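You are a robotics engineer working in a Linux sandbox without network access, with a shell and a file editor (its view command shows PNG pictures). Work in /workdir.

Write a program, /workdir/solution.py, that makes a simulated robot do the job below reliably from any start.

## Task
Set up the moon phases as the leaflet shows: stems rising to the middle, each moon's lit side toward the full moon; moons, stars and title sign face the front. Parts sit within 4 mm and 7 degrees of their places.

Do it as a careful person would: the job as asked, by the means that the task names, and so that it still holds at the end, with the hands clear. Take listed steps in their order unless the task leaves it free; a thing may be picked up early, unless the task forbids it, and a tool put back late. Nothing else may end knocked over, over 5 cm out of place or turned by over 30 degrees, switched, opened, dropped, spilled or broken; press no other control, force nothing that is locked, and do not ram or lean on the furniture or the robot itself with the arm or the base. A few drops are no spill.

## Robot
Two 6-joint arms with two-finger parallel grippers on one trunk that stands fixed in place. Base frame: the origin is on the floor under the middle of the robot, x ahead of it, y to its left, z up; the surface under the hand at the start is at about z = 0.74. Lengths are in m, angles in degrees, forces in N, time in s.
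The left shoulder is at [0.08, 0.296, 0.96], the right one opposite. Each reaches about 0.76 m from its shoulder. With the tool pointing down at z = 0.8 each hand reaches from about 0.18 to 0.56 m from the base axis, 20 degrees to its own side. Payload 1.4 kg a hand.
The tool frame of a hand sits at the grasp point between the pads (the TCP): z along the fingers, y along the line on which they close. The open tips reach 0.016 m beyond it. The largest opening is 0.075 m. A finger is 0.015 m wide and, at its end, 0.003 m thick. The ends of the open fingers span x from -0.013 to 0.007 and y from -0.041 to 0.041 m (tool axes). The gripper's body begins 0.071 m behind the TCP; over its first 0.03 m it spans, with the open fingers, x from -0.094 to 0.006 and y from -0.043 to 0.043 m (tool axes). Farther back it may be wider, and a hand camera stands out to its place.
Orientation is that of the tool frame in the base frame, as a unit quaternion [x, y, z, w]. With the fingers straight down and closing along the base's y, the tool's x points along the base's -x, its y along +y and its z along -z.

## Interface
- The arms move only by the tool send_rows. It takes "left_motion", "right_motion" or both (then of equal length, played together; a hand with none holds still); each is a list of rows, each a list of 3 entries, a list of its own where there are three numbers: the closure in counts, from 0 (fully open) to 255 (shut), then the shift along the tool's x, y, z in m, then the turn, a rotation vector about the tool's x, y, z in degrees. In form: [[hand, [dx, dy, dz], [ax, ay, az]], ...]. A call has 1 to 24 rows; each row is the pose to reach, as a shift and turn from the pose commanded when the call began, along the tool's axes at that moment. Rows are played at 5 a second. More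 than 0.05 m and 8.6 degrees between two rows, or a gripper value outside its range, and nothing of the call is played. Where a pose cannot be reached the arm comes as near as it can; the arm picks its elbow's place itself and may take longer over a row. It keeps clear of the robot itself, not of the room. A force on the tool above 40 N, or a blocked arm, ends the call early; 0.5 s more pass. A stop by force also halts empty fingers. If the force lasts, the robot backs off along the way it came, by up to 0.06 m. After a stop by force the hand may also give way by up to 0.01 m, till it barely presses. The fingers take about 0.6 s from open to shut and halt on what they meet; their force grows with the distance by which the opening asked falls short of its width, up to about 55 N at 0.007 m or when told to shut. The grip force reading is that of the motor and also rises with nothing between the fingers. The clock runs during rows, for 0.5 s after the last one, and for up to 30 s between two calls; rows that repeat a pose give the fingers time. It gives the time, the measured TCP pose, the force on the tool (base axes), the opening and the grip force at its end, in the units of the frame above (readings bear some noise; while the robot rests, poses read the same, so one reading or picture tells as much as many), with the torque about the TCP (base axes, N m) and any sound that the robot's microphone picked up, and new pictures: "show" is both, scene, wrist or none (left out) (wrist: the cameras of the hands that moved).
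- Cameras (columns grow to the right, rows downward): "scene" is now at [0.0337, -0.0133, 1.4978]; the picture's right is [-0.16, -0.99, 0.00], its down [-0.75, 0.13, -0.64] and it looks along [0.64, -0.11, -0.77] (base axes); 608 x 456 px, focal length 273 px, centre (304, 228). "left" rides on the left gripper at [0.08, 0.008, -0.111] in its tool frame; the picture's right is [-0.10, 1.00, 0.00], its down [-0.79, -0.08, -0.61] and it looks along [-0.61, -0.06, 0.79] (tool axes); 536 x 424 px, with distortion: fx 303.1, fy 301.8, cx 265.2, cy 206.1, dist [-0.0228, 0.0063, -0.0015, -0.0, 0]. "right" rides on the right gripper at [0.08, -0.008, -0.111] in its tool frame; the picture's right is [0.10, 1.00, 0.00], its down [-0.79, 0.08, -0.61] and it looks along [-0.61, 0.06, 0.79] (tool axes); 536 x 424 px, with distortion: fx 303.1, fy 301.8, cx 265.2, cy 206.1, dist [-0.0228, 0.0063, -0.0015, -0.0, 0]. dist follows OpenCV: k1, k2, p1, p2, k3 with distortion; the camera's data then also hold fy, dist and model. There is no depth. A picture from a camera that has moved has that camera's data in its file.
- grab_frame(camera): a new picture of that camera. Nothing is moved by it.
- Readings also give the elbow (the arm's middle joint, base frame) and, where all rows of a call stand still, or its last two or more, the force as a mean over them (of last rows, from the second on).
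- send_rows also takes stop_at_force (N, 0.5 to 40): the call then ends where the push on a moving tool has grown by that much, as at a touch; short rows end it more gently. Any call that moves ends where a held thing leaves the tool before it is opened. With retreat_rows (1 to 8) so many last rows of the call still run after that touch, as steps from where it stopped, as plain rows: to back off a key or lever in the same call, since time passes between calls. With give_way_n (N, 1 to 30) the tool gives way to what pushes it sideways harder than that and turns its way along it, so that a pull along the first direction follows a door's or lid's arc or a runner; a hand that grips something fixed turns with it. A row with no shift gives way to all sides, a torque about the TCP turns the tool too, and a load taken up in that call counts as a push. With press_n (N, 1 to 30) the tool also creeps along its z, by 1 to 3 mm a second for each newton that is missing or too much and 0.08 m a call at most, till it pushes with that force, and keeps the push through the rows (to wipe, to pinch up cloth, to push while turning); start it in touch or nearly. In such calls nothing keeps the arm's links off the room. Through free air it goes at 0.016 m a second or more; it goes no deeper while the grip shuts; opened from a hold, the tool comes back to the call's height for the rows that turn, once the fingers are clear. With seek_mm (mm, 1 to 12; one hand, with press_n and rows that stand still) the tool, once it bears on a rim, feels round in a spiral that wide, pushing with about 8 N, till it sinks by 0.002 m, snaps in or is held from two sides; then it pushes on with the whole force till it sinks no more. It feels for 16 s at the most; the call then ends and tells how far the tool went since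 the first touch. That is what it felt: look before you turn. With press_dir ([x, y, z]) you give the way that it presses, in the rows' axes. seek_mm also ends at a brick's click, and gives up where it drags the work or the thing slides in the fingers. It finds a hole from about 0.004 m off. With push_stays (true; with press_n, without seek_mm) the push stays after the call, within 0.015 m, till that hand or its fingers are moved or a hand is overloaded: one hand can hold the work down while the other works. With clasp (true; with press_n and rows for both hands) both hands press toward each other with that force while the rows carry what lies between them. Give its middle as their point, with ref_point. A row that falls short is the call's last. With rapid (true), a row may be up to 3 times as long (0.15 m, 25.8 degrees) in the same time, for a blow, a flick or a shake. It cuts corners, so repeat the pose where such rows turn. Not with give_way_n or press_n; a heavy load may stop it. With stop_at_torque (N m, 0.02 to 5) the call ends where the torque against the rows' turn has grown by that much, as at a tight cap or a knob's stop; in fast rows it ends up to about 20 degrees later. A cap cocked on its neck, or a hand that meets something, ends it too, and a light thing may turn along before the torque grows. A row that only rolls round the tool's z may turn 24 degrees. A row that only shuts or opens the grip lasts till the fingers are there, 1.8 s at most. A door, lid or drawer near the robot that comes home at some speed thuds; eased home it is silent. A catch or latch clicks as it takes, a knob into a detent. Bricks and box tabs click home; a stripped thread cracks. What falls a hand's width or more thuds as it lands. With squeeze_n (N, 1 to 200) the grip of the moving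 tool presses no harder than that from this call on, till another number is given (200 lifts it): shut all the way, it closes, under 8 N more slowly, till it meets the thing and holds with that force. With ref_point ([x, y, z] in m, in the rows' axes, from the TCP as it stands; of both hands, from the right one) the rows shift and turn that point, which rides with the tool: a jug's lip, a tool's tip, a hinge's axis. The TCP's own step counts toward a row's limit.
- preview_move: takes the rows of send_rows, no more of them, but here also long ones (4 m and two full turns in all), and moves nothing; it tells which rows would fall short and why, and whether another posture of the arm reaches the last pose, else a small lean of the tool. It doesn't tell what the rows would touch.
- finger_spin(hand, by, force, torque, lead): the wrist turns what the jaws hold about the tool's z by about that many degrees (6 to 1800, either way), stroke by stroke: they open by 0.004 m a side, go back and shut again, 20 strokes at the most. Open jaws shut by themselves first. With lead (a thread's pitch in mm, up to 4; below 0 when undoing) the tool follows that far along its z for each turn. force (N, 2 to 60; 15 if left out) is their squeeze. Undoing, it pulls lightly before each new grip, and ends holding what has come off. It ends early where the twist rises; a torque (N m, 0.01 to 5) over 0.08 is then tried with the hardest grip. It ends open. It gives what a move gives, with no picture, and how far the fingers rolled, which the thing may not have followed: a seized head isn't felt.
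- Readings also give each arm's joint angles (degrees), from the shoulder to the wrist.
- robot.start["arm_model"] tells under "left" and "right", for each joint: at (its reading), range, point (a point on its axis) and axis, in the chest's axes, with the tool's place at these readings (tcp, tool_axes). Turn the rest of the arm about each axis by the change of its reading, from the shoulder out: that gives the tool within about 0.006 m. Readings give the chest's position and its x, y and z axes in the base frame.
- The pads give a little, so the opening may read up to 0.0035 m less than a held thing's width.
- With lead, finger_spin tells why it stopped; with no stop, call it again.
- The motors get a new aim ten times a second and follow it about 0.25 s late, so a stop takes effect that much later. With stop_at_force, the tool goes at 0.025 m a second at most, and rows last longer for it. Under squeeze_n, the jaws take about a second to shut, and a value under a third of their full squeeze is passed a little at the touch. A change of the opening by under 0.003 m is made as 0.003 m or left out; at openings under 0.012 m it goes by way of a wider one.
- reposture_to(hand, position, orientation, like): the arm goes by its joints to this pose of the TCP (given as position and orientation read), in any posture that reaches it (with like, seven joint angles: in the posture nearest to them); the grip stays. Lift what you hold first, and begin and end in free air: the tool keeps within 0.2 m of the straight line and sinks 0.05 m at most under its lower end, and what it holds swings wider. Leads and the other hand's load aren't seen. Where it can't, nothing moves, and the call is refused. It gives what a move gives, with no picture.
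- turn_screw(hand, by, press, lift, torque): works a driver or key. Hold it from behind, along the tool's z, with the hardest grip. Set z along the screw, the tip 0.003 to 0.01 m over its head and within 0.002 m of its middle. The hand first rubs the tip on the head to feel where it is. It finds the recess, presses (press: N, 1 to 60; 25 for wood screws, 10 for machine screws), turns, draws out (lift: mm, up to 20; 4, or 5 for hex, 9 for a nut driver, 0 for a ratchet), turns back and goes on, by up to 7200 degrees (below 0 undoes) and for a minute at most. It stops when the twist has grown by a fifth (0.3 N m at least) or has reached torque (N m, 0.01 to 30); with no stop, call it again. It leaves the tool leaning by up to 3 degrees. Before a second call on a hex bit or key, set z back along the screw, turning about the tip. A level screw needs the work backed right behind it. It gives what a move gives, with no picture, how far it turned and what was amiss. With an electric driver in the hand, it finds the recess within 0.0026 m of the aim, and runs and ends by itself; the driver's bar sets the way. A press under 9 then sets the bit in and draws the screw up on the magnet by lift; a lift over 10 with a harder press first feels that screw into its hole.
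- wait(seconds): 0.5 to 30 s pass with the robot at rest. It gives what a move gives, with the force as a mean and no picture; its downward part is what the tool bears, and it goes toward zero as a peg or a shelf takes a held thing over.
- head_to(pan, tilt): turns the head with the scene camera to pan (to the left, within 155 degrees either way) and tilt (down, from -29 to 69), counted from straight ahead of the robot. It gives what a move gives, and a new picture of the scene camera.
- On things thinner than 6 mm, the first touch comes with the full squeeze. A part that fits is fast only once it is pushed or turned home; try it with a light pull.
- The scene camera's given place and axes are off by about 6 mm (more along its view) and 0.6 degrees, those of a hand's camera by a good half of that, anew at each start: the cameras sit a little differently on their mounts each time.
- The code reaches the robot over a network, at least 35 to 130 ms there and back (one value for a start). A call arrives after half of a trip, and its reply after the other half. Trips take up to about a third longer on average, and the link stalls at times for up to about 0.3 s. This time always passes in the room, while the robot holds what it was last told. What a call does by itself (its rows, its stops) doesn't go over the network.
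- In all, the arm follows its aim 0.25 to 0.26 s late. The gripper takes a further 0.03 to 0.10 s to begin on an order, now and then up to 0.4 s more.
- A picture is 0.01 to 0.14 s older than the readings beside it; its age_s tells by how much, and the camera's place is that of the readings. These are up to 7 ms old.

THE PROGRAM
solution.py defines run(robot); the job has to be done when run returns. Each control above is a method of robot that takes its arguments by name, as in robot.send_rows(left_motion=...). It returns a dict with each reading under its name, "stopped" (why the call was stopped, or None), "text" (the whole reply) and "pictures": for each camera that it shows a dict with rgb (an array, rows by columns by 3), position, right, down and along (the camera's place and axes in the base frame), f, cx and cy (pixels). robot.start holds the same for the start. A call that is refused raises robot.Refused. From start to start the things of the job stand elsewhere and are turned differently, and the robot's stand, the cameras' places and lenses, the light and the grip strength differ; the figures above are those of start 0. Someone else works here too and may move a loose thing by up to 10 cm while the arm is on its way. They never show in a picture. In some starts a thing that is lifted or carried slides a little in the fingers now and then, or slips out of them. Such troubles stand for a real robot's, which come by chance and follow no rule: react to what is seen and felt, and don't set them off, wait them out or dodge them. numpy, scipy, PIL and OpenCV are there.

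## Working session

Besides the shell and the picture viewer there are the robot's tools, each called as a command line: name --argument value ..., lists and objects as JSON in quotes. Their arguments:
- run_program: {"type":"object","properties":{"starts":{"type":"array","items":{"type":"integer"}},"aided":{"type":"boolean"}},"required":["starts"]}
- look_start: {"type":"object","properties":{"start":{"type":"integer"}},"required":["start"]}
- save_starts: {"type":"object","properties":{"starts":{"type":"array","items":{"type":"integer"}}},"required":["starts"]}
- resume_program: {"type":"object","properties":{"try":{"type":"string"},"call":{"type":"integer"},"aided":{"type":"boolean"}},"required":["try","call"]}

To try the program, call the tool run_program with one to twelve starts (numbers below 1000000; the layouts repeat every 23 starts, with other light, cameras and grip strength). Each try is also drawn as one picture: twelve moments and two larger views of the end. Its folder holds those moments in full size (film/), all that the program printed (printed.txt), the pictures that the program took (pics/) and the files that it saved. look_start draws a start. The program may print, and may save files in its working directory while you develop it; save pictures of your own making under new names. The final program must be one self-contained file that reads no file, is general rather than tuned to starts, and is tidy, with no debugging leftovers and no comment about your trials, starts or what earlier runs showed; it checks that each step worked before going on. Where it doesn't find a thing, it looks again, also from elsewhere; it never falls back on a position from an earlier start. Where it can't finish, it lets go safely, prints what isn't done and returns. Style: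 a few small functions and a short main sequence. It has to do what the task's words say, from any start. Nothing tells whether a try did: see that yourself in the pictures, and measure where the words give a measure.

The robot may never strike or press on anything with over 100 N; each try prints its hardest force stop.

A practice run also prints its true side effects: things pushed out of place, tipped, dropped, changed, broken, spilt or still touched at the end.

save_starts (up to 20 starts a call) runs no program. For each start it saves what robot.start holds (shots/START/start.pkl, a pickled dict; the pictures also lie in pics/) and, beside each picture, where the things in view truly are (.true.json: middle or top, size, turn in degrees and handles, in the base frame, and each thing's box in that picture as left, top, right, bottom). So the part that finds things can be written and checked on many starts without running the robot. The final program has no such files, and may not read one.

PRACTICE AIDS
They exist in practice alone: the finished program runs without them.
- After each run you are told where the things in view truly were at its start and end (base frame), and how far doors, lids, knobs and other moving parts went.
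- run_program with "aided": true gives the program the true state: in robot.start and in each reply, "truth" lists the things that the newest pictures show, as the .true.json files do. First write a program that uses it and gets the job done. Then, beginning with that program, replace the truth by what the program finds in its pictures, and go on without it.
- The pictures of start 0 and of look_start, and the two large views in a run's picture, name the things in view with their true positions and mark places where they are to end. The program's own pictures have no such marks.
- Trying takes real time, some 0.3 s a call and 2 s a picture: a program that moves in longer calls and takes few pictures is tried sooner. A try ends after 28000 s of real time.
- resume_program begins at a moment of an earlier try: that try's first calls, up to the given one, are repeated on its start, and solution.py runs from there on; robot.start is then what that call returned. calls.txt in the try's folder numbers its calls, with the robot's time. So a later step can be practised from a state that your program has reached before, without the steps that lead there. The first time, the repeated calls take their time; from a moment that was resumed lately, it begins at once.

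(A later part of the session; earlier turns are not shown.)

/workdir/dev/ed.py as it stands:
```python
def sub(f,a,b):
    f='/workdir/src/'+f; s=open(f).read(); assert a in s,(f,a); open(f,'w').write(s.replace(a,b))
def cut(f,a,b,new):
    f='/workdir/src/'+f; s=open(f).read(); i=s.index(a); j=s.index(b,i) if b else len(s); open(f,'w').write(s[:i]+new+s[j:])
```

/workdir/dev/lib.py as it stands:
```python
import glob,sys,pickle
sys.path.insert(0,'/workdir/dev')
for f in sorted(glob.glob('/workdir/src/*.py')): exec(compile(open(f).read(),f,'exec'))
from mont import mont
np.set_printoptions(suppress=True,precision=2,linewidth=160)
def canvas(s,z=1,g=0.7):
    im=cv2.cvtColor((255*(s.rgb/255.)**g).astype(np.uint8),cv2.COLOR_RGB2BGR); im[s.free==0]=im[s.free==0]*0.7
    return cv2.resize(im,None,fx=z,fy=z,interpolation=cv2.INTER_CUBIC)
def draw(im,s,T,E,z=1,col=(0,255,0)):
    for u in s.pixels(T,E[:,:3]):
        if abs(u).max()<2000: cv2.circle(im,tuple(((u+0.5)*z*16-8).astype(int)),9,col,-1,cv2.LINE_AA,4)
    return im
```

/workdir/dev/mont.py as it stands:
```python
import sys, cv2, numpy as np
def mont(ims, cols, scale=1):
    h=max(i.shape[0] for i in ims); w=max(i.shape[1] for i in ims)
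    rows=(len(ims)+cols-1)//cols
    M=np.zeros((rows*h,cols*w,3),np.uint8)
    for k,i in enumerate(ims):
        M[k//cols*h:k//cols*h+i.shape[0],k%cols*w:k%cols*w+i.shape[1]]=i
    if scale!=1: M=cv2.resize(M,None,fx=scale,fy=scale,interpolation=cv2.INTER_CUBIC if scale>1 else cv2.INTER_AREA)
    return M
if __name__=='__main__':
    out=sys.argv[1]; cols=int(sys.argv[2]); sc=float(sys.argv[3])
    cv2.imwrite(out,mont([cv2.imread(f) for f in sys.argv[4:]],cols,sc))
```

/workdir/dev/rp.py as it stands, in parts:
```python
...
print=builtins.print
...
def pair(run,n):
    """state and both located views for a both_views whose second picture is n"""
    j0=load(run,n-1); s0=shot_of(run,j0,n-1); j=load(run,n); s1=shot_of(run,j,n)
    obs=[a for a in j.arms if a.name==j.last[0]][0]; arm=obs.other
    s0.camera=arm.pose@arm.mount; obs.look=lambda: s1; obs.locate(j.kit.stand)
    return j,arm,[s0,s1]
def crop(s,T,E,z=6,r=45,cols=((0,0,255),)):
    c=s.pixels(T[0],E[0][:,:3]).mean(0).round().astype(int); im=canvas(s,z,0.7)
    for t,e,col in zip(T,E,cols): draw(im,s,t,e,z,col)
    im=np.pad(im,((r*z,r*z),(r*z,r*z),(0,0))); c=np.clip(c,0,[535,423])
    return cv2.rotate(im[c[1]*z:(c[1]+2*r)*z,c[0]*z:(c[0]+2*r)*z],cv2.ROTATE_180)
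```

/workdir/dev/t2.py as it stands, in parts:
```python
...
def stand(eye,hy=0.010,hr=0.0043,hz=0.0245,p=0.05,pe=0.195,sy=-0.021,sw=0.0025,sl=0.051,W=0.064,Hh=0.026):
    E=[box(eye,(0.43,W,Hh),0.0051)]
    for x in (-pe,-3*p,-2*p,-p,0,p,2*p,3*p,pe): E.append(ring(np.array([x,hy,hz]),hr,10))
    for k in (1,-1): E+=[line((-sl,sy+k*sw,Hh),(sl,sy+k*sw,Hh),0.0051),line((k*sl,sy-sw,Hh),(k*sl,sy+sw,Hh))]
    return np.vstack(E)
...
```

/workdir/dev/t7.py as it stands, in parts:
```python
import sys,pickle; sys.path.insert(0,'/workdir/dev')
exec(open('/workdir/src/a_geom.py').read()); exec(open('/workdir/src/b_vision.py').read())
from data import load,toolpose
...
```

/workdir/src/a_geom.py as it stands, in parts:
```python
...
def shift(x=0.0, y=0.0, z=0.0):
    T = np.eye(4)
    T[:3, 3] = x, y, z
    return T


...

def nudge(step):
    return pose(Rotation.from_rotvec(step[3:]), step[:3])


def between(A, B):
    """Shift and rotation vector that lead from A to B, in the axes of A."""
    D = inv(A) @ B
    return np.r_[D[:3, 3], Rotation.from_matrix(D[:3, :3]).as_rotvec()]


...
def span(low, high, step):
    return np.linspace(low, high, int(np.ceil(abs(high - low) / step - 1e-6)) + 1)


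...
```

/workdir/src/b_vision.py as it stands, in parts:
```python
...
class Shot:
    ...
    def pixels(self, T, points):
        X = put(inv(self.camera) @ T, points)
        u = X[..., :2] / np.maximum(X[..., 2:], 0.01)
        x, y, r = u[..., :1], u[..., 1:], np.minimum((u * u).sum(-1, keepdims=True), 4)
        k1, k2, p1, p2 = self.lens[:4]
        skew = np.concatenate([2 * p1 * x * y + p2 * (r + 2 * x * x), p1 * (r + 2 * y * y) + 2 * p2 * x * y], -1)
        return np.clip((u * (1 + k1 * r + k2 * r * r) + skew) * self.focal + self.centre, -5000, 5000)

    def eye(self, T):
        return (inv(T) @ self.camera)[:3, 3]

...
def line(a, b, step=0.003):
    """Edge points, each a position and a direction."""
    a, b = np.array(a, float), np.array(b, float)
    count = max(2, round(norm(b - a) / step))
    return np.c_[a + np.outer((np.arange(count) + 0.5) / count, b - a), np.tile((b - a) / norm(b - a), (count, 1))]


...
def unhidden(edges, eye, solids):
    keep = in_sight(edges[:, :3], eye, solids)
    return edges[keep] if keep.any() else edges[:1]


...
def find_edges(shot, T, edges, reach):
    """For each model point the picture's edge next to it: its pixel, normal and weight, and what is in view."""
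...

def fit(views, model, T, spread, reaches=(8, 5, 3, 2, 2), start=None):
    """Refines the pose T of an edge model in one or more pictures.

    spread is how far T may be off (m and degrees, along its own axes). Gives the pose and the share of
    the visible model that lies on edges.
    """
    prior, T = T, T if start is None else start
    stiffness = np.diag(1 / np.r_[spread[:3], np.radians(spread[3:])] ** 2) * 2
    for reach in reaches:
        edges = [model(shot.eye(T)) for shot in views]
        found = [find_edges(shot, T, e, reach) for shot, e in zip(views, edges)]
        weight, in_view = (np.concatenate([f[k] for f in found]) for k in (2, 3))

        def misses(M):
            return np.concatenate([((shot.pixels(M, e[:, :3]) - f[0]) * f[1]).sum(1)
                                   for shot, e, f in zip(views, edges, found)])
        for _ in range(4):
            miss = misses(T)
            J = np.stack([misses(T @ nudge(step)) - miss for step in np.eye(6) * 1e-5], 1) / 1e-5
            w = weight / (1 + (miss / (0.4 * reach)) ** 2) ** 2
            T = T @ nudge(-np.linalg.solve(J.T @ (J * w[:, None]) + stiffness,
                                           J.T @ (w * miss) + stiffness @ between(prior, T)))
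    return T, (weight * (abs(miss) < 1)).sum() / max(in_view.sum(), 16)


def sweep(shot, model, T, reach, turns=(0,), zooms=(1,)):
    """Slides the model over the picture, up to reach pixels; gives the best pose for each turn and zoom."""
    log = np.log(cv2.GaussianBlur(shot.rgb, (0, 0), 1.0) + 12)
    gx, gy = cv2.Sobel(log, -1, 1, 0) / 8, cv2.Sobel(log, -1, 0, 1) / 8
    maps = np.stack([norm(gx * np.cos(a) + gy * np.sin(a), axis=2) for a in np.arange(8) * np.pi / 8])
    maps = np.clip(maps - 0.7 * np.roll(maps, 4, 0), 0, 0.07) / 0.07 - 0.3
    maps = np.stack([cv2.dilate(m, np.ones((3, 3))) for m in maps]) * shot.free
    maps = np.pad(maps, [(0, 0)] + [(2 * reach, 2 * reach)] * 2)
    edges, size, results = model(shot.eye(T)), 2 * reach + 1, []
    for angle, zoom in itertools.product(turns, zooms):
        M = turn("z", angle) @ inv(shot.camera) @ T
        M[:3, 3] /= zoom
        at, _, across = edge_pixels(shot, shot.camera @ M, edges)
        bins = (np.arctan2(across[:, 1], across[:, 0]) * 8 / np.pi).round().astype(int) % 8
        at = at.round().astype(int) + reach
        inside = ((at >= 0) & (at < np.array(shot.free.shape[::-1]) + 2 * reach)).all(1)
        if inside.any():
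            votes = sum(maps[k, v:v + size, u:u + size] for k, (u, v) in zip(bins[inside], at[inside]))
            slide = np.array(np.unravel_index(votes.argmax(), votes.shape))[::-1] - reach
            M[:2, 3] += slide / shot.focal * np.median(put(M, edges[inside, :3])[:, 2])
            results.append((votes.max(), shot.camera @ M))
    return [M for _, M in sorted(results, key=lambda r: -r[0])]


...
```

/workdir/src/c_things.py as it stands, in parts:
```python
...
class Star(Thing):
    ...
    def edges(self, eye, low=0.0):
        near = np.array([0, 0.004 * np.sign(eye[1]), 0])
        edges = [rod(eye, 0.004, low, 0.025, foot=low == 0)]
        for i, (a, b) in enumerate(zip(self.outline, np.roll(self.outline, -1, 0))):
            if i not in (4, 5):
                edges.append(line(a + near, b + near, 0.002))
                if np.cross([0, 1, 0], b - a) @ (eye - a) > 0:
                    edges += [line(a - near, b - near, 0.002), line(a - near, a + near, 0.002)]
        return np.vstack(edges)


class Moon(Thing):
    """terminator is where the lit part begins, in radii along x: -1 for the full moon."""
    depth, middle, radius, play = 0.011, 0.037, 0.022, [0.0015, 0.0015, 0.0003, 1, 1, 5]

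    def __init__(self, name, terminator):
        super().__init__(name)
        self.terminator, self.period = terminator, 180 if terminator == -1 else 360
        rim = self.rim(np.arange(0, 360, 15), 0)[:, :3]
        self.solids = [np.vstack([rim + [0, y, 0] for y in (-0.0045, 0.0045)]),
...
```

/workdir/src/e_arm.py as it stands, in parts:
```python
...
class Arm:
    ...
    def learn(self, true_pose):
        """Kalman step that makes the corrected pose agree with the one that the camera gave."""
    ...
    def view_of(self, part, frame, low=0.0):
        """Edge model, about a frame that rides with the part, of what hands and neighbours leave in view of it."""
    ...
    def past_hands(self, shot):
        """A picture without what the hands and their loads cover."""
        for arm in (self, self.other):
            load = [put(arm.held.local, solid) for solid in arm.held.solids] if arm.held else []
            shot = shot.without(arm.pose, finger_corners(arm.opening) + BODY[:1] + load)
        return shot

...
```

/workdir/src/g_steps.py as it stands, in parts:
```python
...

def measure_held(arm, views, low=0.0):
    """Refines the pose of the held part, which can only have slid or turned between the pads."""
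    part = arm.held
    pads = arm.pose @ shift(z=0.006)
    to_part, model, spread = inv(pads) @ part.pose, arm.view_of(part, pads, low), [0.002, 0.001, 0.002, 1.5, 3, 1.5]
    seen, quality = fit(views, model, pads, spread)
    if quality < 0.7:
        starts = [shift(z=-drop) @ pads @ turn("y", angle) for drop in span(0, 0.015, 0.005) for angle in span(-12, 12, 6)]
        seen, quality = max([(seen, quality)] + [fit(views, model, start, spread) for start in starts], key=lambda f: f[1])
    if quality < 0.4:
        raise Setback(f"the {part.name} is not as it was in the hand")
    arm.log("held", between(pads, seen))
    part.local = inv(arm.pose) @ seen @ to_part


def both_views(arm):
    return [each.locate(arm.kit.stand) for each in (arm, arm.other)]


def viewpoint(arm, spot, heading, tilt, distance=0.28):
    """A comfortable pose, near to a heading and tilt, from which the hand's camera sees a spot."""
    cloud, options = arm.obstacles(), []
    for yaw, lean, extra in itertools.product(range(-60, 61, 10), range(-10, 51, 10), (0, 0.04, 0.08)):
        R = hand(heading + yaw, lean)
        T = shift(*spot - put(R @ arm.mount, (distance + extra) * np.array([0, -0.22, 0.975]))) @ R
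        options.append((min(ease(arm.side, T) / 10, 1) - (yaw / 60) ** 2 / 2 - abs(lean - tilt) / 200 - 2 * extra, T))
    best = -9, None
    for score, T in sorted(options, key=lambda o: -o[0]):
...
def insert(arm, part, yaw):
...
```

View /workdir/v/a.png

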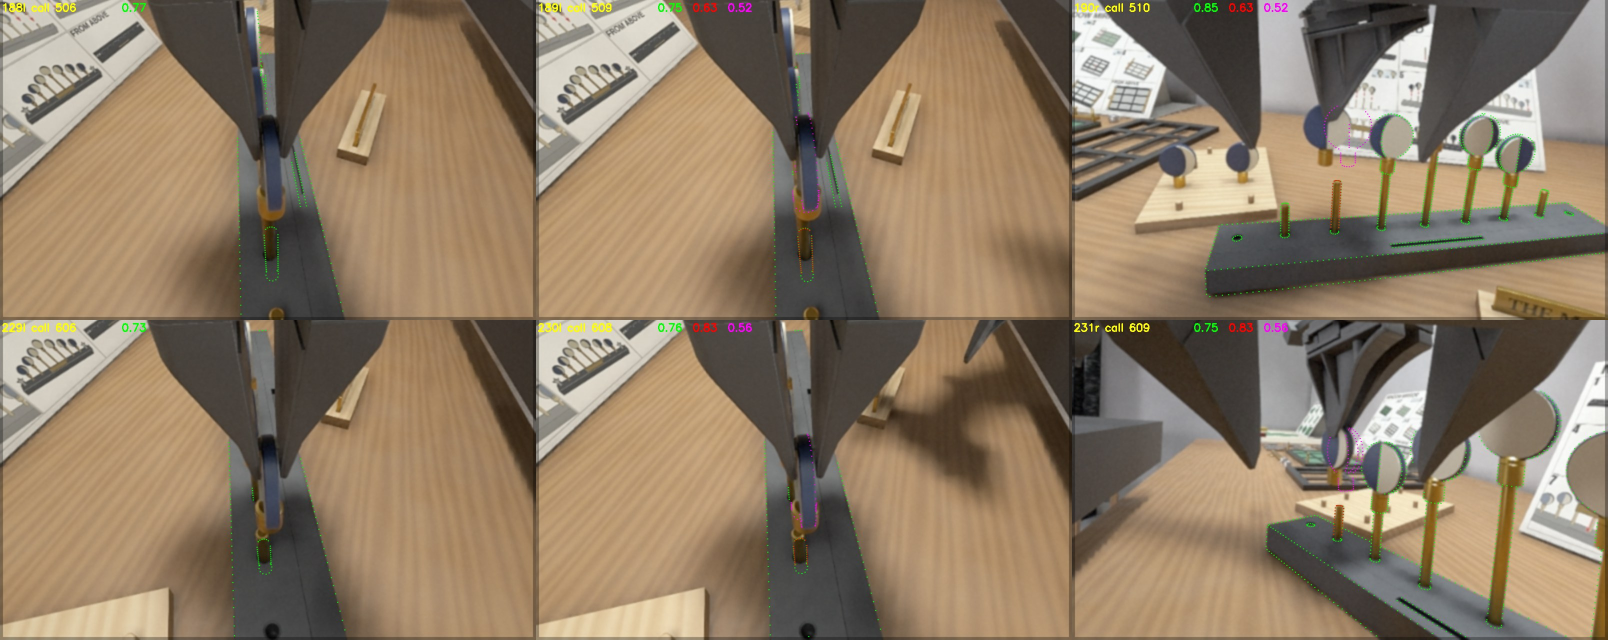

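```bash
cd /workdir; python - <<'E'
import sys; sys.path.insert(0,'dev')
from ed import *
cut('a_geom.py','def nudge(step):','def between','''def nudge(step):
    T = shift(*step[:3])
    T[:3, :3] = cv2.Rodrigues(np.array(step[3:], float))[0]
    return T


''')
cut('b_vision.py','def fit(views','def sweep','''def adjust(terms, spread, start=None, reaches=(8, 5, 3, 2, 2)):
    """Finds the shifts and turns x, about as large as spread (m and degrees), that lay edge models on pictures.

    A term is a picture, a model and the model's pose as a function of x. Also gives, for each term, how many
    of its points lie on edges and how many are in view.
    """
    x = np.zeros(len(spread)) if start is None else start
    stiffness = np.diag(2 / (spread * np.resize(np.repeat([1, np.pi / 180], 3), len(x))) ** 2)
    for reach in reaches:
        edges = [model(shot.eye(placed(x))) for shot, model, placed in terms]
        found = [find_edges(shot, placed(x), e, reach) for (shot, _, placed), e in zip(terms, edges)]
        weight = np.concatenate([f[2] for f in found])

        def misses(y):
            return [((shot.pixels(placed(y), e[:, :3]) - f[0]) * f[1]).sum(1)
                    for (shot, _, placed), e, f in zip(terms, edges, found)]
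        miss = np.concatenate(misses(x))
        J = np.stack([np.concatenate(misses(x + step)) - miss for step in np.eye(len(x)) * 1e-5], 1) / 1e-5
        for _ in range(4):
            w = weight / (1 + (miss / (0.4 * reach)) ** 2) ** 2
            step = -np.linalg.solve(J.T @ (J * w[:, None]) + stiffness, J.T @ (w * miss) + stiffness @ x)
            x, miss = x + step, miss + J @ step
    return x, np.array([((f[2] * (abs(miss) < 1)).sum(), f[3].sum()) for f, miss in zip(found, misses(x))])


def share(tally):
    return tally[..., 0] / np.maximum(tally[..., 1], 16)


def fit(views, model, T, spread, reaches=(8, 5, 3, 2, 2), start=None):
    """Refines the pose T of a model in some pictures; also gives the share of it that lies on edges."""
    terms = [(shot, model, lambda x: T @ nudge(x)) for shot in views]
    x, tally = adjust(terms, spread, None if start is None else between(T, start), reaches)
    return T @ nudge(x), share(tally.sum(0))


''')
cut('g_steps.py','def measure_held','def both_views','''def measure_held(arm, views, low=0.0):
    """Refines the poses of a hand and of its load, which can only have slid or turned between the pads.

    views are the pictures of this hand and of the other. Tells whether the other sees the load as believed.
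    """
    part, stand, (own, side) = arm.held, arm.kit.stand, views
    pads = arm.pose @ shift(z=0.006)
    to_part, to_stand, model = inv(pads) @ part.pose, inv(pads) @ stand.pose, arm.view_of(part, pads, low)
    terms = [(side, model, lambda x: pads @ nudge(x[:6]) @ nudge(x[6:])),
             (own, model, lambda x: pads @ nudge(x[6:])),
             (arm.past_hands(own), arm.kit.model(stand), lambda x: pads @ inv(nudge(x[:6])) @ to_stand)]
    spread = [0.006, 0.006, 0.006, 1.5, 1.5, 1.5, 0.0015, 0.0007, 0.0015, 1, 2, 1]
    x, tally = adjust(terms, spread)
    if share(tally[0]) < 0.65 and not low:
        steps = [between(pads, T) for T in sweep(side, model, pads, 32, span(-12, 12, 4))[:2]]
        starts = [np.r_[d[:3] * (1 - slid), 0, 0, 0, d[:3] * slid, d[3:]] for d in steps for slid in (0, 1)]
        other = max([adjust(terms, spread, start) for start in starts], key=lambda a: share(a[1]).sum())
        if share(other[1]).sum() > share(tally).sum() + 0.15:
            x, tally = other
    arm.log(f"hand {share(tally).round(2)} {tally[0, 1]}", x[:6])
    arm.log("held", x[6:])
    arm.learn(pads @ nudge(x[:6]) @ shift(z=-0.006))
    own.camera, part.local = arm.pose @ arm.mount, shift(z=0.006) @ nudge(x[6:]) @ to_part
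    return tally[0, 0] > 0.4 * tally[0, 1] - 3


''')
E
cat > dev/t16.py <<'E'
exec(open('/workdir/dev/rp.py').read())
import re,time,io,contextlib
for run in sys.argv[1:]:
  L=open(f'/workdir/runs/{run}/dbg/log.txt').read().split('\n'); base=None
  for i,l in enumerate(L):
    if 'in hand' in l: base=None
    m=re.match(r'\s+\[(\d+)\] . held',l)
    if not m: continue
    n=int(m[1]); seated='seated' in L[i+1] or 'ends' in L[i+1]
    with contextlib.redirect_stdout(io.StringIO()): j,arm,views=pair(run,n)
    p=arm.held
    if base is not None: p.local=base
    out=[]; arm.log=lambda t,v: out.append(f'{t} {np.round(np.r_[v[:3]*1000,np.degrees(v[3:])],1)}'); t0=time.time()
    ok=measure_held(arm,views,0 if not seated or p.stem else p.depth+0.002 if not p.lean else 0.007); base=p.local
    print(run[4:],n,p.name[:8],'S' if seated else ' ',ok,*out,'%.1f'%(time.time()-t0),flush=True)
E
cd /tmp && (python /workdir/dev/t16.py 022_start0 022_start9 > /tmp/a.txt 2>&1 & python /workdir/dev/t16.py 022_start2 022_start20 > /tmp/b.txt 2>&1; wait); cat /tmp/a.txt /tmp/b.txt > /tmp/c.txt; wc -l /tmp/c.txt; python - <<'E'
import re,numpy as np
for l in open('/tmp/c.txt'):
    a=re.findall(r'\[([^\]]*)\]',l)
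    if len(a)<3: print(l,end=''); continue
    s,h,p=[np.array(x.split(),float) for x in a]
    if 'False' in l or s[0]<0.5 or abs(h[:3]).max()>3 or abs(p).max()>2.0: print(re.sub(' +',' ',l),end='')
E
```

```text
289 /tmp/c.txt
start0 48 94 mm st True hand [0.48 0.91 0.84] 33.0 [ 0. 0. -0. 0. -0. 0.] held [-0.4 0. -0.1 0.1 -1.4 -0. ] 0.3
start0 50 94 mm st True hand [0.42 0.91 0.84] 33.0 [ 0. 0. 0. -0. -0. 0.] held [-0. 0.1 0.5 -0. -0.5 0. ] 0.3
start0 103 50 mm st S True hand [0.19 0.19 0.75] 3.0 [-0. -0. 0. -0. -0. -0.] held [ 0.7 -0.1 1. 0. -0.3 -0. ] 0.0
start0 190 half moo True hand [0.92 0.91 0.85] 59.0 [16.8 2. -3.1 0.9 -0.9 -0.3] held [ 0.4 0.1 -0.8 0.2 -0.1 0. ] 0.4
start0 192 half moo True hand [0.98 0.9 0.84] 58.0 [17.7 0.6 -2.8 0.4 -0.5 -0.1] held [ 0.3 -0.1 -0.3 0. -0.4 0.3] 0.4
start0 194 half moo True hand [0.96 0.94 0.9 ] 60.0 [ 7.4 0.3 -2.9 0.2 -0.4 -0. ] held [-0.1 0. -0.2 0.1 0.2 0.1] 0.4
start0 231 crescent True hand [0.59 0.8 0.85] 79.0 [ 7.5 -1.1 -1.2 -0.5 -0.5 0. ] held [ 0.2 -0.3 -0.2 -0.5 0. 0.4] 0.5
start0 258 star True hand [0.43 0.8 0.77] 42.0 [ 0. -0. 0. -0. -0. -0.] held [ 0.3 -0. -0.3 -0.2 0.4 0. ] 0.6
start0 275 star True hand [0.74 0.44 0.7 ] 66.0 [-0.8 1. 2.5 0.9 -0.1 0. ] held [ 2.6 0.7 2.9 -0.2 0.1 0.4] 0.6
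start0 285 star True hand [0.75 0.39 0.68] 62.0 [ 0.1 0. 0.9 -0.6 0.6 0.2] held [ 0. 0. -0.2 -0. -2.1 -0. ] 0.1
start9 92 50 mm st S True hand [0.12 0.31 0.77] 2.0 [-0. -0. 0. -0. -0. -0.] held [ 0.8 -0. 1.2 0. -0.4 -0. ] 0.1
start9 105 50 mm st S True hand [0.19 0.25 0.86] 3.0 [ 0. -0. 0. 0. 0. -0.] held [ 0.1 0. -0.1 -0. 0. 0. ] 0.1
start9 115 full moo False hand [0.31 0.77 0.91] 39.0 [-0.1 0. 0. 0. 0. 0. ] held [-0.4 -0.2 0.4 0.1 0.5 -0.1] 0.3
start2 83 72 mm st S True hand [0.38 0.38 0.8 ] 6.0 [-0. 0. 0. -0. -0. -0.] held [ 0.4 0.1 0.4 0. -0.3 -0. ] 0.0
start2 98 72 mm st S True hand [0.44 0.44 0.75] 7.0 [-0. 0. -0. 0. -0. 0.] held [ 0.4 -0. 0.4 0.1 -0.1 -0. ] 0.1
start2 119 50 mm st S True hand [0.12 0.31 0.74] 3.0 [-0. 0. 0. -0. -0. 0.] held [-0.1 -0.1 0.3 -0. -0.2 0. ] 0.1
start2 138 50 mm st True hand [0.83 0.72 0.84] 24.0 [-0. -0. 0.1 -0. -0. 0. ] held [-3.9 -0.1 -0.4 0. -3.2 -0. ] 0.3
start2 142 50 mm st S True hand [0.06 0. 0.8 ] 5.0 [ 0. 0. -0. -0. -0. -0.] held [ 0.8 0. -0.2 -0. 0.3 0. ] 0.1
start2 354 title si S True hand [0.49 0.76 0.77] 71.0 [-0. 0. -0. 0. -0. -0.] held [-0.2 -0.1 0. -0.1 0.2 -0.2] 0.1
start20 53 94 mm st True hand [0.94 1. 0.65] 31.0 [ 4.1 1.4 -1.1 1. -4.3 -1. ] held [ 0.2 0. 1.1 -0.1 -0.6 0.1] 0.3
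start20 102 50 mm st S True hand [0.31 0.31 0.76] 5.0 [-0. 0. 0. 0. -0. 0.] held [-0.2 -0. 0.2 0. -0.1 -0. ] 0.1
start20 114 50 mm st S True hand [0.31 0.31 0.74] 6.0 [-0. -0. 0. -0. -0. -0.] held [ 0.8 -0.1 0.9 -0. -0.1 0. ] 0.1
start20 131 50 mm st S True hand [0.38 0.44 0.89] 6.0 [-0. -0. 0. -0. 0. 0.] held [-0. -0.1 0.1 0. -0. -0. ] 0.1
start20 228 half moo True hand [0.87 0.88 0.87] 67.0 [11.1 0.4 -2.3 0. -0.8 -0.1] held [ 0.6 0. -1.4 -0. 0.5 0.4] 0.4
start20 230 half moo True hand [0.92 0.86 0.89] 65.0 [ 8.4 0.3 -3. 0.1 0.7 0.2] held [-0.2 -0.1 0.6 -0. -0.8 0.2] 0.4
start20 232 half moo True hand [0.92 0.92 0.91] 66.0 [ 6.9 0.4 -2.5 0.1 -0.4 -0. ] held [ 0.2 0.1 -0.8 0.2 0.4 0. ] 0.4
start20 269 crescent True hand [0.42 0.62 0.92] 75.0 [ 0. -0.3 0.2 -0.2 -0. 0. ] held [ 0.2 0.6 0.7 0.1 -0.2 0.3] 0.5
start20 271 crescent True hand [0.42 0.73 0.83] 71.0 [ 0.3 -0.2 1.3 -0. -0.5 -0.1] held [ 1.3 0.2 1.7 -1.1 -0. -0.3] 0.4
start20 273 crescent True hand [0.57 0.91 0.91] 71.0 [-0.2 0. 1.5 0.1 -0.1 0. ] held [ 1. -0.2 2.4 -0.8 0.6 0.2] 0.4
start20 288 star True hand [0.47 0.72 0.65] 60.0 [-0.2 -0.6 1.3 0.1 -0.2 -0.1] held [ 0.4 0. -0.7 0.2 -0. 0.3] 0.6
start20 294 star True hand [0.49 0.7 0.66] 57.0 [-0.1 -0.2 0.3 -0.1 -0. -0. ] held [ 0.4 0. -0.3 0.4 0.6 0.1] 0.6
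start20 296 star S True hand [0.43 0.8 0.65] 37.0 [-0.2 -0.1 0.4 0.2 -0.1 0.1] held [-0.5 0.1 0.5 -0.3 -0.6 0.3] 0.1
```

```bash
cd /workdir; cat > dev/t15.py <<'E'
exec(open('/workdir/dev/rp.py').read())
ims=[]; K=np.array([1000,1000,1000,57,57,57])
_adj=adjust
def adjust(t,s,start=None,*a):
    r=_adj(t,s,start,*a)
    if len(s)==12: print('   ',None if start is None else (start*np.r_[K,K]).round(),(r[0]*np.r_[K,K]).round(),share(r[1]))
    return r
for run,n in [('022_start20',269),('022_start9',115),('022_start0',48),('022_start0',275)]:
    j,arm,views=pair(run,n); p=arm.held; T0=p.pose; print(run,n)
    measure_held(arm,views); T1=p.pose
    for s in views: ims.append(crop(s,[T0,T1],[p.edges(s.eye(T0)),p.edges(s.eye(T1))],4,50,[(0,255,0),(0,0,255)]))
cv2.imwrite('/workdir/v/a.png',mont(ims,4,1))
E
cd /tmp && python /workdir/dev/t15.py | grep -v "stand q"
```

```text
022_start20 269
    None [ 0. -0.  0. -0. -0.  0.  0.  1.  1.  0. -0.  0.] [0.42 0.62 0.92]
    [-2.  2.  9.  0.  0.  0. -0.  0.  0.  0.  0.  0.] [-0.  1.  1.  0. -0. -0.  1.  1.  2. -0.  0.  0.] [0.41 0.61 0.91]
    [-0.  0.  0.  0.  0.  0. -2.  2.  9.  0.  0.  0.] [ 0.  0.  0.  0. -0. -0.  1.  1.  2. -1.  0.  0.] [0.39 0.7  0.91]
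    [-3.  3.  8.  0.  0.  0. -0.  0.  0.  3.  2.  0.] [ 0.  0.  1.  0. -0. -0. -0.  1.  2.  0. -1.  0.] [0.39 0.68 0.91]
    [-0.  0.  0.  0.  0.  0. -3.  3.  8.  3.  2.  0.] [-0.  1.  1.  0. -0. -0.  1.  1.  2. -0.  0.  0.] [0.41 0.57 0.91]
  [0] l hand [0.42 0.62 0.92] 75.0 [ 0.  -0.3  0.2 -0.2 -0.   0. ]
  [0] l held [ 0.2  0.6  0.7  0.1 -0.2  0.3]
022_start9 115
    None [-0.  0.  0.  0.  0.  0. -0. -0.  0.  0.  1. -0.] [0.31 0.77 0.91]
    [-1. -0.  0.  0.  0.  0. -0. -0.  0. -1.  4.  0.] [-0.  0. -0.  0.  0. -0. -0. -0.  0.  0.  1. -0.] [0.31 0.77 0.91]
    [-0. -0.  0.  0.  0.  0. -1. -0.  0. -1.  4.  0.] [-0.  0.  0.  0.  0.  0. -0. -0.  0.  0.  1. -0.] [0.31 0.77 0.91]
    [-1. -0.  1.  0.  0.  0. -0. -0.  0. -1.  8.  1.] [ 0.  0. -0.  0. -0. -0.  0.  0. -2.  0.  3. -0.] [0.56 0.53 0.91]
    [-0. -0.  0.  0.  0.  0. -1. -0.  1. -1.  8.  1.] [ 0.  0. -0.  0. -0. -0.  0.  0. -2.  0.  3. -0.] [0.54 0.53 0.91]
  [0] l hand [0.31 0.77 0.91] 39.0 [-0.1  0.   0.   0.   0.   0. ]
  [0] l held [-0.4 -0.2  0.4  0.1  0.5 -0.1]
022_start0 48
    None [ 0.  0. -0.  0. -0.  0. -0.  0. -0.  0. -1. -0.] [0.48 0.91 0.84]
    [ 4.  0. 15.  0.  0.  0.  0.  0.  0. -1.  4.  0.] [ 4. -1. 15.  1. -1.  1.  2. -0.  0. -0.  2.  0.] [0.52 0.57 0.44]
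    [ 0.  0.  0.  0.  0.  0.  4.  0. 15. -1.  4.  0.] [-0.  0. -0. -0.  0.  0.  0. -0.  0.  0. -1. -0.] [0.63 0.77 0.84]
    [ 7.  1. 14.  0.  0.  0.  0.  0.  0.  0.  0. -0.] [ 8.  1. 13. -1.  0. -1. -1.  0.  1.  0. -2.  0.] [0.57 0.97 0.41]
    [ 0.  0.  0.  0.  0.  0.  7.  1. 14.  0.  0. -0.] [-0. -0.  0. -0.  0.  0.  2. -0.  2. -0.  1.  0.] [0.52 0.65 0.84]
  [0] r hand [0.48 0.91 0.84] 33.0 [ 0.  0. -0.  0. -0.  0.]
  [0] r held [-0.4  0.  -0.1  0.1 -1.4 -0. ]
022_start0 275
    None [-1.  1.  2.  1. -0. -0.  0.  1.  1. -0.  0.  0.] [0.35 0.52 0.68]
    [ 1. -0.  5.  0.  0.  0.  0. -0.  0. -0.  0.  0.] [ 0.  0.  4.  1. -1.  0.  1.  1.  1. -0.  1.  0.] [0.56 0.49 0.37]
    [ 0. -0.  0.  0.  0.  0.  1. -0.  5. -0.  0.  0.] [-1.  1.  2.  1. -0.  0.  3.  1.  3. -0.  0.  0.] [0.74 0.44 0.7 ]
    [ 1. -0.  5.  0.  0.  0.  0. -0.  0. -1. -4.  0.] [ 0.  1.  5.  1. -1.  0.  1.  1.  1. -0.  1.  0.] [0.57 0.51 0.38]
    [ 0. -0.  0.  0.  0.  0.  1. -0.  5. -1. -4.  0.] [-1.  1.  2.  1. -0.  0.  3.  1.  3. -0. -0.  0.] [0.71 0.44 0.72]
  [0] r hand [0.74 0.44 0.7 ] 66.0 [-0.8  1.   2.5  0.9 -0.1  0. ]
  [0] r held [ 2.6  0.7  2.9 -0.2  0.1  0.4]
```

```bash
cd /workdir; python - <<'E'
import sys; sys.path.insert(0,'dev')
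from ed import *
sub('b_vision.py','''def adjust(terms, spread, start=None, reaches=(8, 5, 3, 2, 2)):
    """Finds the shifts and turns x, about as large as spread (m and degrees), that lay edge models on pictures.
''','''def adjust(terms, spread, x, expected=0, reaches=(8, 5, 3, 2, 2)):
    """Refines shifts and turns x, off by about spread (m and degrees), till edge models lie on their pictures.
''')
sub('b_vision.py','''    x = np.zeros(len(spread)) if start is None else start
''','')
sub('b_vision.py','stiffness @ x)','stiffness @ (x - expected))')
sub('b_vision.py','None if start is None else between(T, start), reaches)','between(T, T if start is None else start), 0, reaches)')
cut('g_steps.py','    x, tally = adjust(terms, spread)','        if share(other','''    x, tally = adjust(terms, spread, np.zeros(12))
    if share(tally[0]) < 0.65 and not low:
        steps = [between(pads, T) for T in sweep(side, model, pads, 32, span(-12, 12, 4))[:2]]
        starts = [np.r_[d[:3], np.zeros(7), d[4], 0] for d in steps]
        starts += [np.r_[np.zeros(6), -drop * pads[2, :3] * [1, 0, 1], 0, 0, 0] for drop in span(0.003, 0.015, 0.002)]
        other = max([adjust(terms, spread, start, start, (4, 3, 2, 2)) for start in starts], key=lambda a: share(a[1]).sum())
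''')
E
sed -i 's/^def adjust(t,s,start=None,\*a)/def adjust(t,s,start,*a)/' dev/t15.py; cd /tmp && python /workdir/dev/t15.py | grep -v "stand q" | head -48
```

```text
022_start20 269
    [0. 0. 0. 0. 0. 0. 0. 0. 0. 0. 0. 0.] [ 0. -0.  0. -0. -0.  0.  0.  1.  1.  0. -0.  0.] [0.42 0.62 0.92]
    [-2.  2.  9.  0.  0.  0.  0.  0.  0.  0.  0.  0.] [ 1.  1.  8.  0. -1.  0.  0.  1.  0.  0. -0.  0.] [0.61 0.66 0.63]
    [-3.  3.  8.  0.  0.  0.  0.  0.  0.  0.  2.  0.] [-1.  0.  7. -0. -1.  0.  0.  1.  0.  0.  2.  1.] [0.62 0.61 0.57]
    [ 0.  0.  0.  0.  0.  0.  1. -0.  3.  0.  0.  0.] [-0.  1.  0.  0.  0. -0.  1.  1.  3. -0. -0.  0.] [0.45 0.61 0.92]
    [ 0.  0.  0.  0.  0.  0.  1. -0.  5.  0.  0.  0.] [-0.  1.  0.  1. -0. -0.  0.  0.  6. -0. -1.  0.] [0.59 0.63 0.91]
    [ 0.  0.  0.  0.  0.  0.  1. -0.  7.  0.  0.  0.] [ 0. -1.  0. -0. -0.  0.  1.  0.  7. -0. -1.  1.] [0.59 0.66 0.92]
    [ 0.  0.  0.  0.  0.  0.  2. -0.  9.  0.  0.  0.] [ 0. -1. -0. -0. -0.  0.  2.  0.  9. -2.  0.  1.] [0.62 0.89 0.92]
    [ 0.  0.  0.  0.  0.  0.  2. -0. 11.  0.  0.  0.] [ 0. -1. -0. -0.  0.  0.  2.  0.  9. -2. -0.  1.] [0.61 0.87 0.93]
    [ 0.  0.  0.  0.  0.  0.  2. -0. 13.  0.  0.  0.] [ 0.  0. -0.  0. -0.  0.  1. -0. 12. -1. -1.  1.] [0.47 0.55 0.92]
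    [ 0.  0.  0.  0.  0.  0.  3. -0. 15.  0.  0.  0.] [ 0. -0. -0. -0.  0.  0.  1. -0. 14. -0. -1.  1.] [0.35 0.39 0.92]
  [0] l hand [0.62 0.89 0.92] 74.0 [ 0.1 -0.6 -0.1 -0.3 -0.   0.1]
  [0] l held [ 1.7  0.4  8.5 -1.8  0.   0.6]
022_start9 115
    [0. 0. 0. 0. 0. 0. 0. 0. 0. 0. 0. 0.] [-0.  0.  0.  0.  0.  0. -0. -0.  0.  0.  1. -0.] [0.31 0.77 0.91]
    [-1. -0.  0.  0.  0.  0.  0.  0.  0.  0.  4.  0.] [-0. -0.  0. -0.  0.  0. -1. -0.  1. -0.  2. -0.] [0.35 0.87 0.91]
    [-1. -0.  1.  0.  0.  0.  0.  0.  0.  0.  8.  0.] [ 0. -0.  0.  0. -0.  0. -1. -0. -1.  0.  8.  0.] [0.6  0.68 0.91]
    [ 0.  0.  0.  0.  0.  0.  1. -0.  3.  0.  0.  0.] [-0. -0.  0. -0.  0.  0. -0. -0.  3. -0.  1. -0.] [0.49 0.59 0.91]
    [ 0.  0.  0.  0.  0.  0.  2. -0.  5.  0.  0.  0.] [-0. -0.  0. -0.  0.  0.  2. -1.  5. -0. -0. -0.] [0.28 0.43 0.91]
    [ 0.  0.  0.  0.  0.  0.  2. -0.  7.  0.  0.  0.] [-0. -0.  0. -0.  0.  0.  1. -0.  6. -0.  1. -0.] [0.33 0.39 0.91]
    [ 0.  0.  0.  0.  0.  0.  3. -0.  8.  0.  0.  0.] [-0. -0.  0.  0.  0.  0.  2. -0.  8.  0.  1. -0.] [0.21 0.18 0.91]
    [ 0.  0.  0.  0.  0.  0.  4. -0. 10.  0.  0.  0.] [-0. -0.  0. -0.  0.  0.  3. -0. 10.  0.  0. -0.] [0.11 0.14 0.91]
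    [ 0.  0.  0.  0.  0.  0.  4. -0. 12.  0.  0.  0.] [ 0.  0. -0.  0. -0. -0.  5.  0. 12.  0.  1.  0.] [0.23 0.07 0.91]
    [ 0.  0.  0.  0.  0.  0.  5. -0. 14.  0.  0.  0.] [ 0.  0. -0.  0. -0.  0.  5.  0. 13.  0.  1.  0.] [0.23 0.09 0.91]
  [0] l hand [0.6  0.68 0.91] 40.0 [ 0. -0.  0.  0. -0.  0.]
  [0] l held [-1.  -0.1 -0.6  0.1  7.7  0.1]
022_start0 48
    [0. 0. 0. 0. 0. 0. 0. 0. 0. 0. 0. 0.] [ 0.  0. -0.  0. -0.  0. -0.  0. -0.  0. -1. -0.] [0.48 0.91 0.84]
    [ 4.  0. 15.  0.  0.  0.  0.  0.  0.  0.  4.  0.] [ 4. -1. 16. -0. -0. -0.  0. -0. -1. -0.  4.  0.] [0.61 0.59 0.3 ]
    [ 7.  1. 14.  0.  0.  0.  0.  0.  0.  0.  0.  0.] [ 7.  0. 14. -0.  0. -0.  0. -0.  1.  0. -0. -0.] [0.6  0.77 0.35]
    [0. 0. 0. 0. 0. 0. 1. 0. 3. 0. 0. 0.] [ 0.  0.  0.  0. -0. -0.  1. -0.  2.  0. -1. -0.] [0.46 0.76 0.84]
    [0. 0. 0. 0. 0. 0. 2. 0. 5. 0. 0. 0.] [ 0.  0. -0.  0. -0.  0.  3. -0.  5. -0. -1.  0.] [0.53 0.63 0.84]
    [0. 0. 0. 0. 0. 0. 3. 0. 6. 0. 0. 0.] [-0.  0. -0.  0.  0.  0.  3. -0.  7. -0. -1.  0.] [0.46 0.71 0.84]
    [0. 0. 0. 0. 0. 0. 4. 0. 8. 0. 0. 0.] [-0. -0. -0. -0.  0.  0.  4. -0.  8.  0. -0. -0.] [0.5  0.62 0.84]
    [ 0.  0.  0.  0.  0.  0.  5.  0. 10.  0.  0.  0.] [ 0. -0.  0.  0. -0.  0.  5.  0. 11. -0. -0.  0.] [0.55 0.55 0.84]
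    [ 0.  0.  0.  0.  0.  0.  5.  0. 12.  0.  0.  0.] [-0. -0. -0. -0.  0.  0.  5. -0. 11. -0. -0.  0.] [0.61 0.51 0.84]
    [ 0.  0.  0.  0.  0.  0.  6.  0. 14.  0.  0.  0.] [-0. -0. -0. -0.  0.  0.  6.  0. 13.  0.  0. -0.] [0.42 0.54 0.84]
  [0] r hand [0.48 0.91 0.84] 33.0 [ 0.  0. -0.  0. -0.  0.]
  [0] r held [-0.4  0.  -0.1  0.1 -1.4 -0. ]
022_start0 275
    [0. 0. 0. 0. 0. 0. 0. 0. 0. 0. 0. 0.] [-1.  1.  2.  1. -0. -0.  0.  1.  1. -0.  0.  0.] [0.35 0.52 0.68]
    [ 1. -0.  5.  0.  0.  0.  0.  0.  0.  0.  0.  0.] [ 0.  1.  6.  0. -0.  0.  1.  1. -0. -0.  0.  0.] [0.71 0.45 0.38]
    [ 1. -0.  5.  0.  0.  0.  0.  0.  0.  0. -4.  0.] [ 0.  1.  6.  0. -0.  0.  2.  1. -1. -0. -1.  0.] [0.71 0.46 0.36]
    [ 0.  0.  0.  0.  0.  0. -0. -0.  3.  0.  0.  0.] [-0.  0.  1.  0. -0.  0. -0.  1.  3.  0. -0.  0.] [0.29 0.44 0.64]
    [ 0.  0.  0.  0.  0.  0. -0. -0.  5.  0.  0.  0.] [ 0. -0.  0. -0. -0.  0.  0.  1.  5. -0. -0.  0.] [0.5  0.39 0.69]
    [ 0.  0.  0.  0.  0.  0. -1. -0.  7.  0.  0.  0.] [ 0. -0. -0. -0. -0.  0.  1.  1.  6.  0.  0.  0.] [0.66 0.45 0.67]
    [ 0.  0.  0.  0.  0.  0. -1. -0.  9.  0.  0.  0.] [ 0. -0. -0. -0. -0.  0.  0.  1.  8.  0.  0.  0.] [0.65 0.45 0.66]
    [ 0.  0.  0.  0.  0.  0. -1. -0. 11.  0.  0.  0.] [ 0. -0. -1. -0. -0. -0. -0.  1.  9.  0.  1.  0.] [0.51 0.4  0.66]
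```

```bash
cd /workdir; cat > dev/t17.py <<'E'
exec(open('/workdir/dev/rp.py').read())
ims=[]
for run,n in [('022_start0',275),('022_start0',254),('022_start20',288),('022_start2',310)]:
    j,arm,views=pair(run,n); p=arm.held
    measure_held(arm,views); T=arm.pose; m=arm.view_of(p,T)
    for s in views: ims.append(crop(s,[T],[m(s.eye(T))],5,40,[(0,0,255)]))
cv2.imwrite('/workdir/v/a.png',mont(ims,4,1))
E
cd /tmp && python /workdir/dev/t17.py | grep -v "stand q"
```

```text
  [0] r hand [0.66 0.45 0.67] 65.0 [ 0.3 -0.2 -0.5 -0.1 -0.1  0.1]
  [0] r held [0.7 1.  6.1 0.  0.1 0.4]
  [0] r hand [0.63 0.84 0.79] 41.0 [ 0. -0. -0. -0.  0. -0.]
  [0] r held [ 0.2  0.7 -0.1  0.8 -0.4  0.1]
  [0] r hand [0.39 0.72 0.64] 52.0 [-0.2 -0.7  1.5  0.2 -0.2 -0.1]
  [0] r held [ 0.2  0.8 -1.   0.7  1.5  0. ]
  [0] r hand [0.78 0.84 0.55] 57.0 [ 0.3 -0.5  0.4  0.4  0.4  0.6]
  [0] r held [-0.4  0.8  0.7  0.2  0.2  0.6]
```

View /workdir/v/a.png

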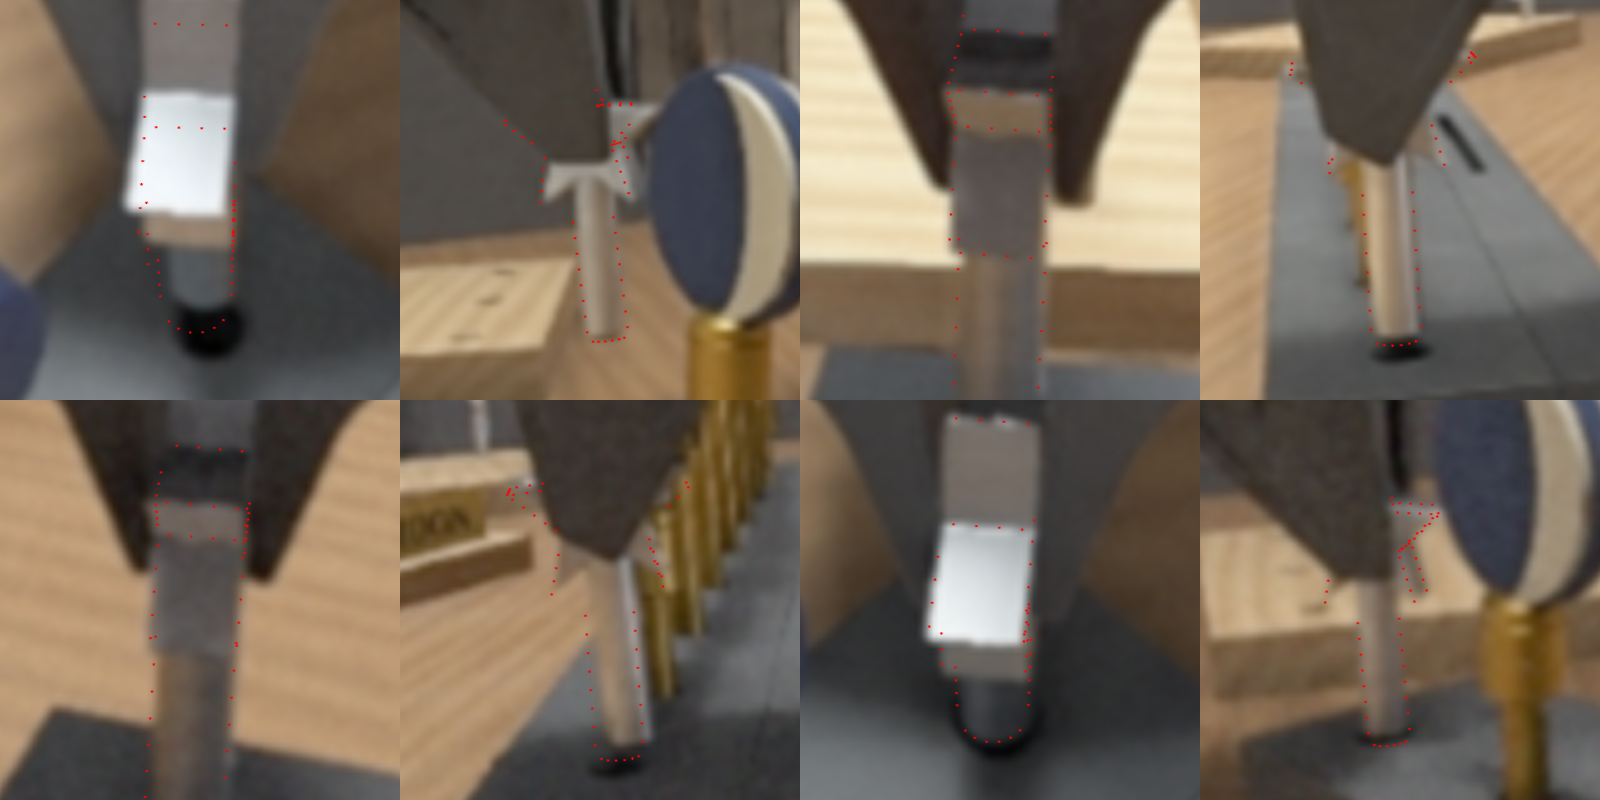

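```bash
cd /workdir; python - <<'E'
import sys; sys.path.insert(0,'dev')
from ed import *
cut('c_things.py','''        near = np.array([0, 0.004 * np.sign(eye[1]), 0])''','class Moon','''        near = np.array([0, 0.004 * np.sign(eye[1]), 0])
        edges = [rod(eye, 0.004, low, 0.029, foot=low == 0)]
        after = np.roll(self.outline, -1, 0)
        facing = (np.cross([0, 1, 0], after - self.outline) * (eye - after)).sum(1) < 0
        for i, (a, b) in enumerate(zip(self.outline, after)):
            edges.append(line(a + near, b + near, 0.002))
            if facing[i]:
                edges.append(line(a - near, b - near, 0.002))
            if facing[i] or facing[i - 1]:
                edges.append(line(a - near, a + near, 0.0015))
        edges = np.vstack(edges)
        on_pin = (abs(edges[:, 0]) < 0.004) & (abs(edges[:, 2] - 0.0325) < 0.003)
        return unhidden(edges[~on_pin], eye, [(np.eye(4), faces) for faces in self.cores])


''')
E
python - <<'E'
exec(open('/workdir/dev/lib.py').read())
s=Star(); a=s.outline; b=np.roll(a,-1,0); print(np.cross([0,1,0],b-a)[0],a[0],b[0])
E
```

```text
[-0.01  0.    0.  ] [0.   0.   0.06] [-0.    0.    0.05]
```

```bash
cd /workdir; sed -i 's/\* (eye - after)).sum(1) < 0/* (eye - after)).sum(1) > 0/' src/c_things.py; cd /tmp && python /workdir/dev/t17.py | grep -v "stand q"
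```

```text
  [0] r hand [0.7  0.47 0.66] 88.0 [ 0.3 -0.2 -0.5 -0.2 -0.1  0.1]
  [0] r held [ 0.6  1.   6.1  0.  -0.   0.4]
  [0] r hand [0.52 0.85 0.78] 60.0 [-0. -0. -0. -0.  0.  0.]
  [0] r held [-0.   0.7  0.3  0.9 -0.4  0.1]
  [0] r hand [0.49 0.75 0.63] 73.0 [-0.2 -0.7  1.4  0.2 -0.2 -0.1]
  [0] r held [ 0.1  0.8 -0.9  0.7  1.4 -0. ]
  [0] r hand [0.79 0.84 0.55] 71.0 [ 0.3 -0.6  0.3  0.4  0.4  0.6]
  [0] r held [-0.4  0.8  0.8  0.2  0.3  0.6]
```

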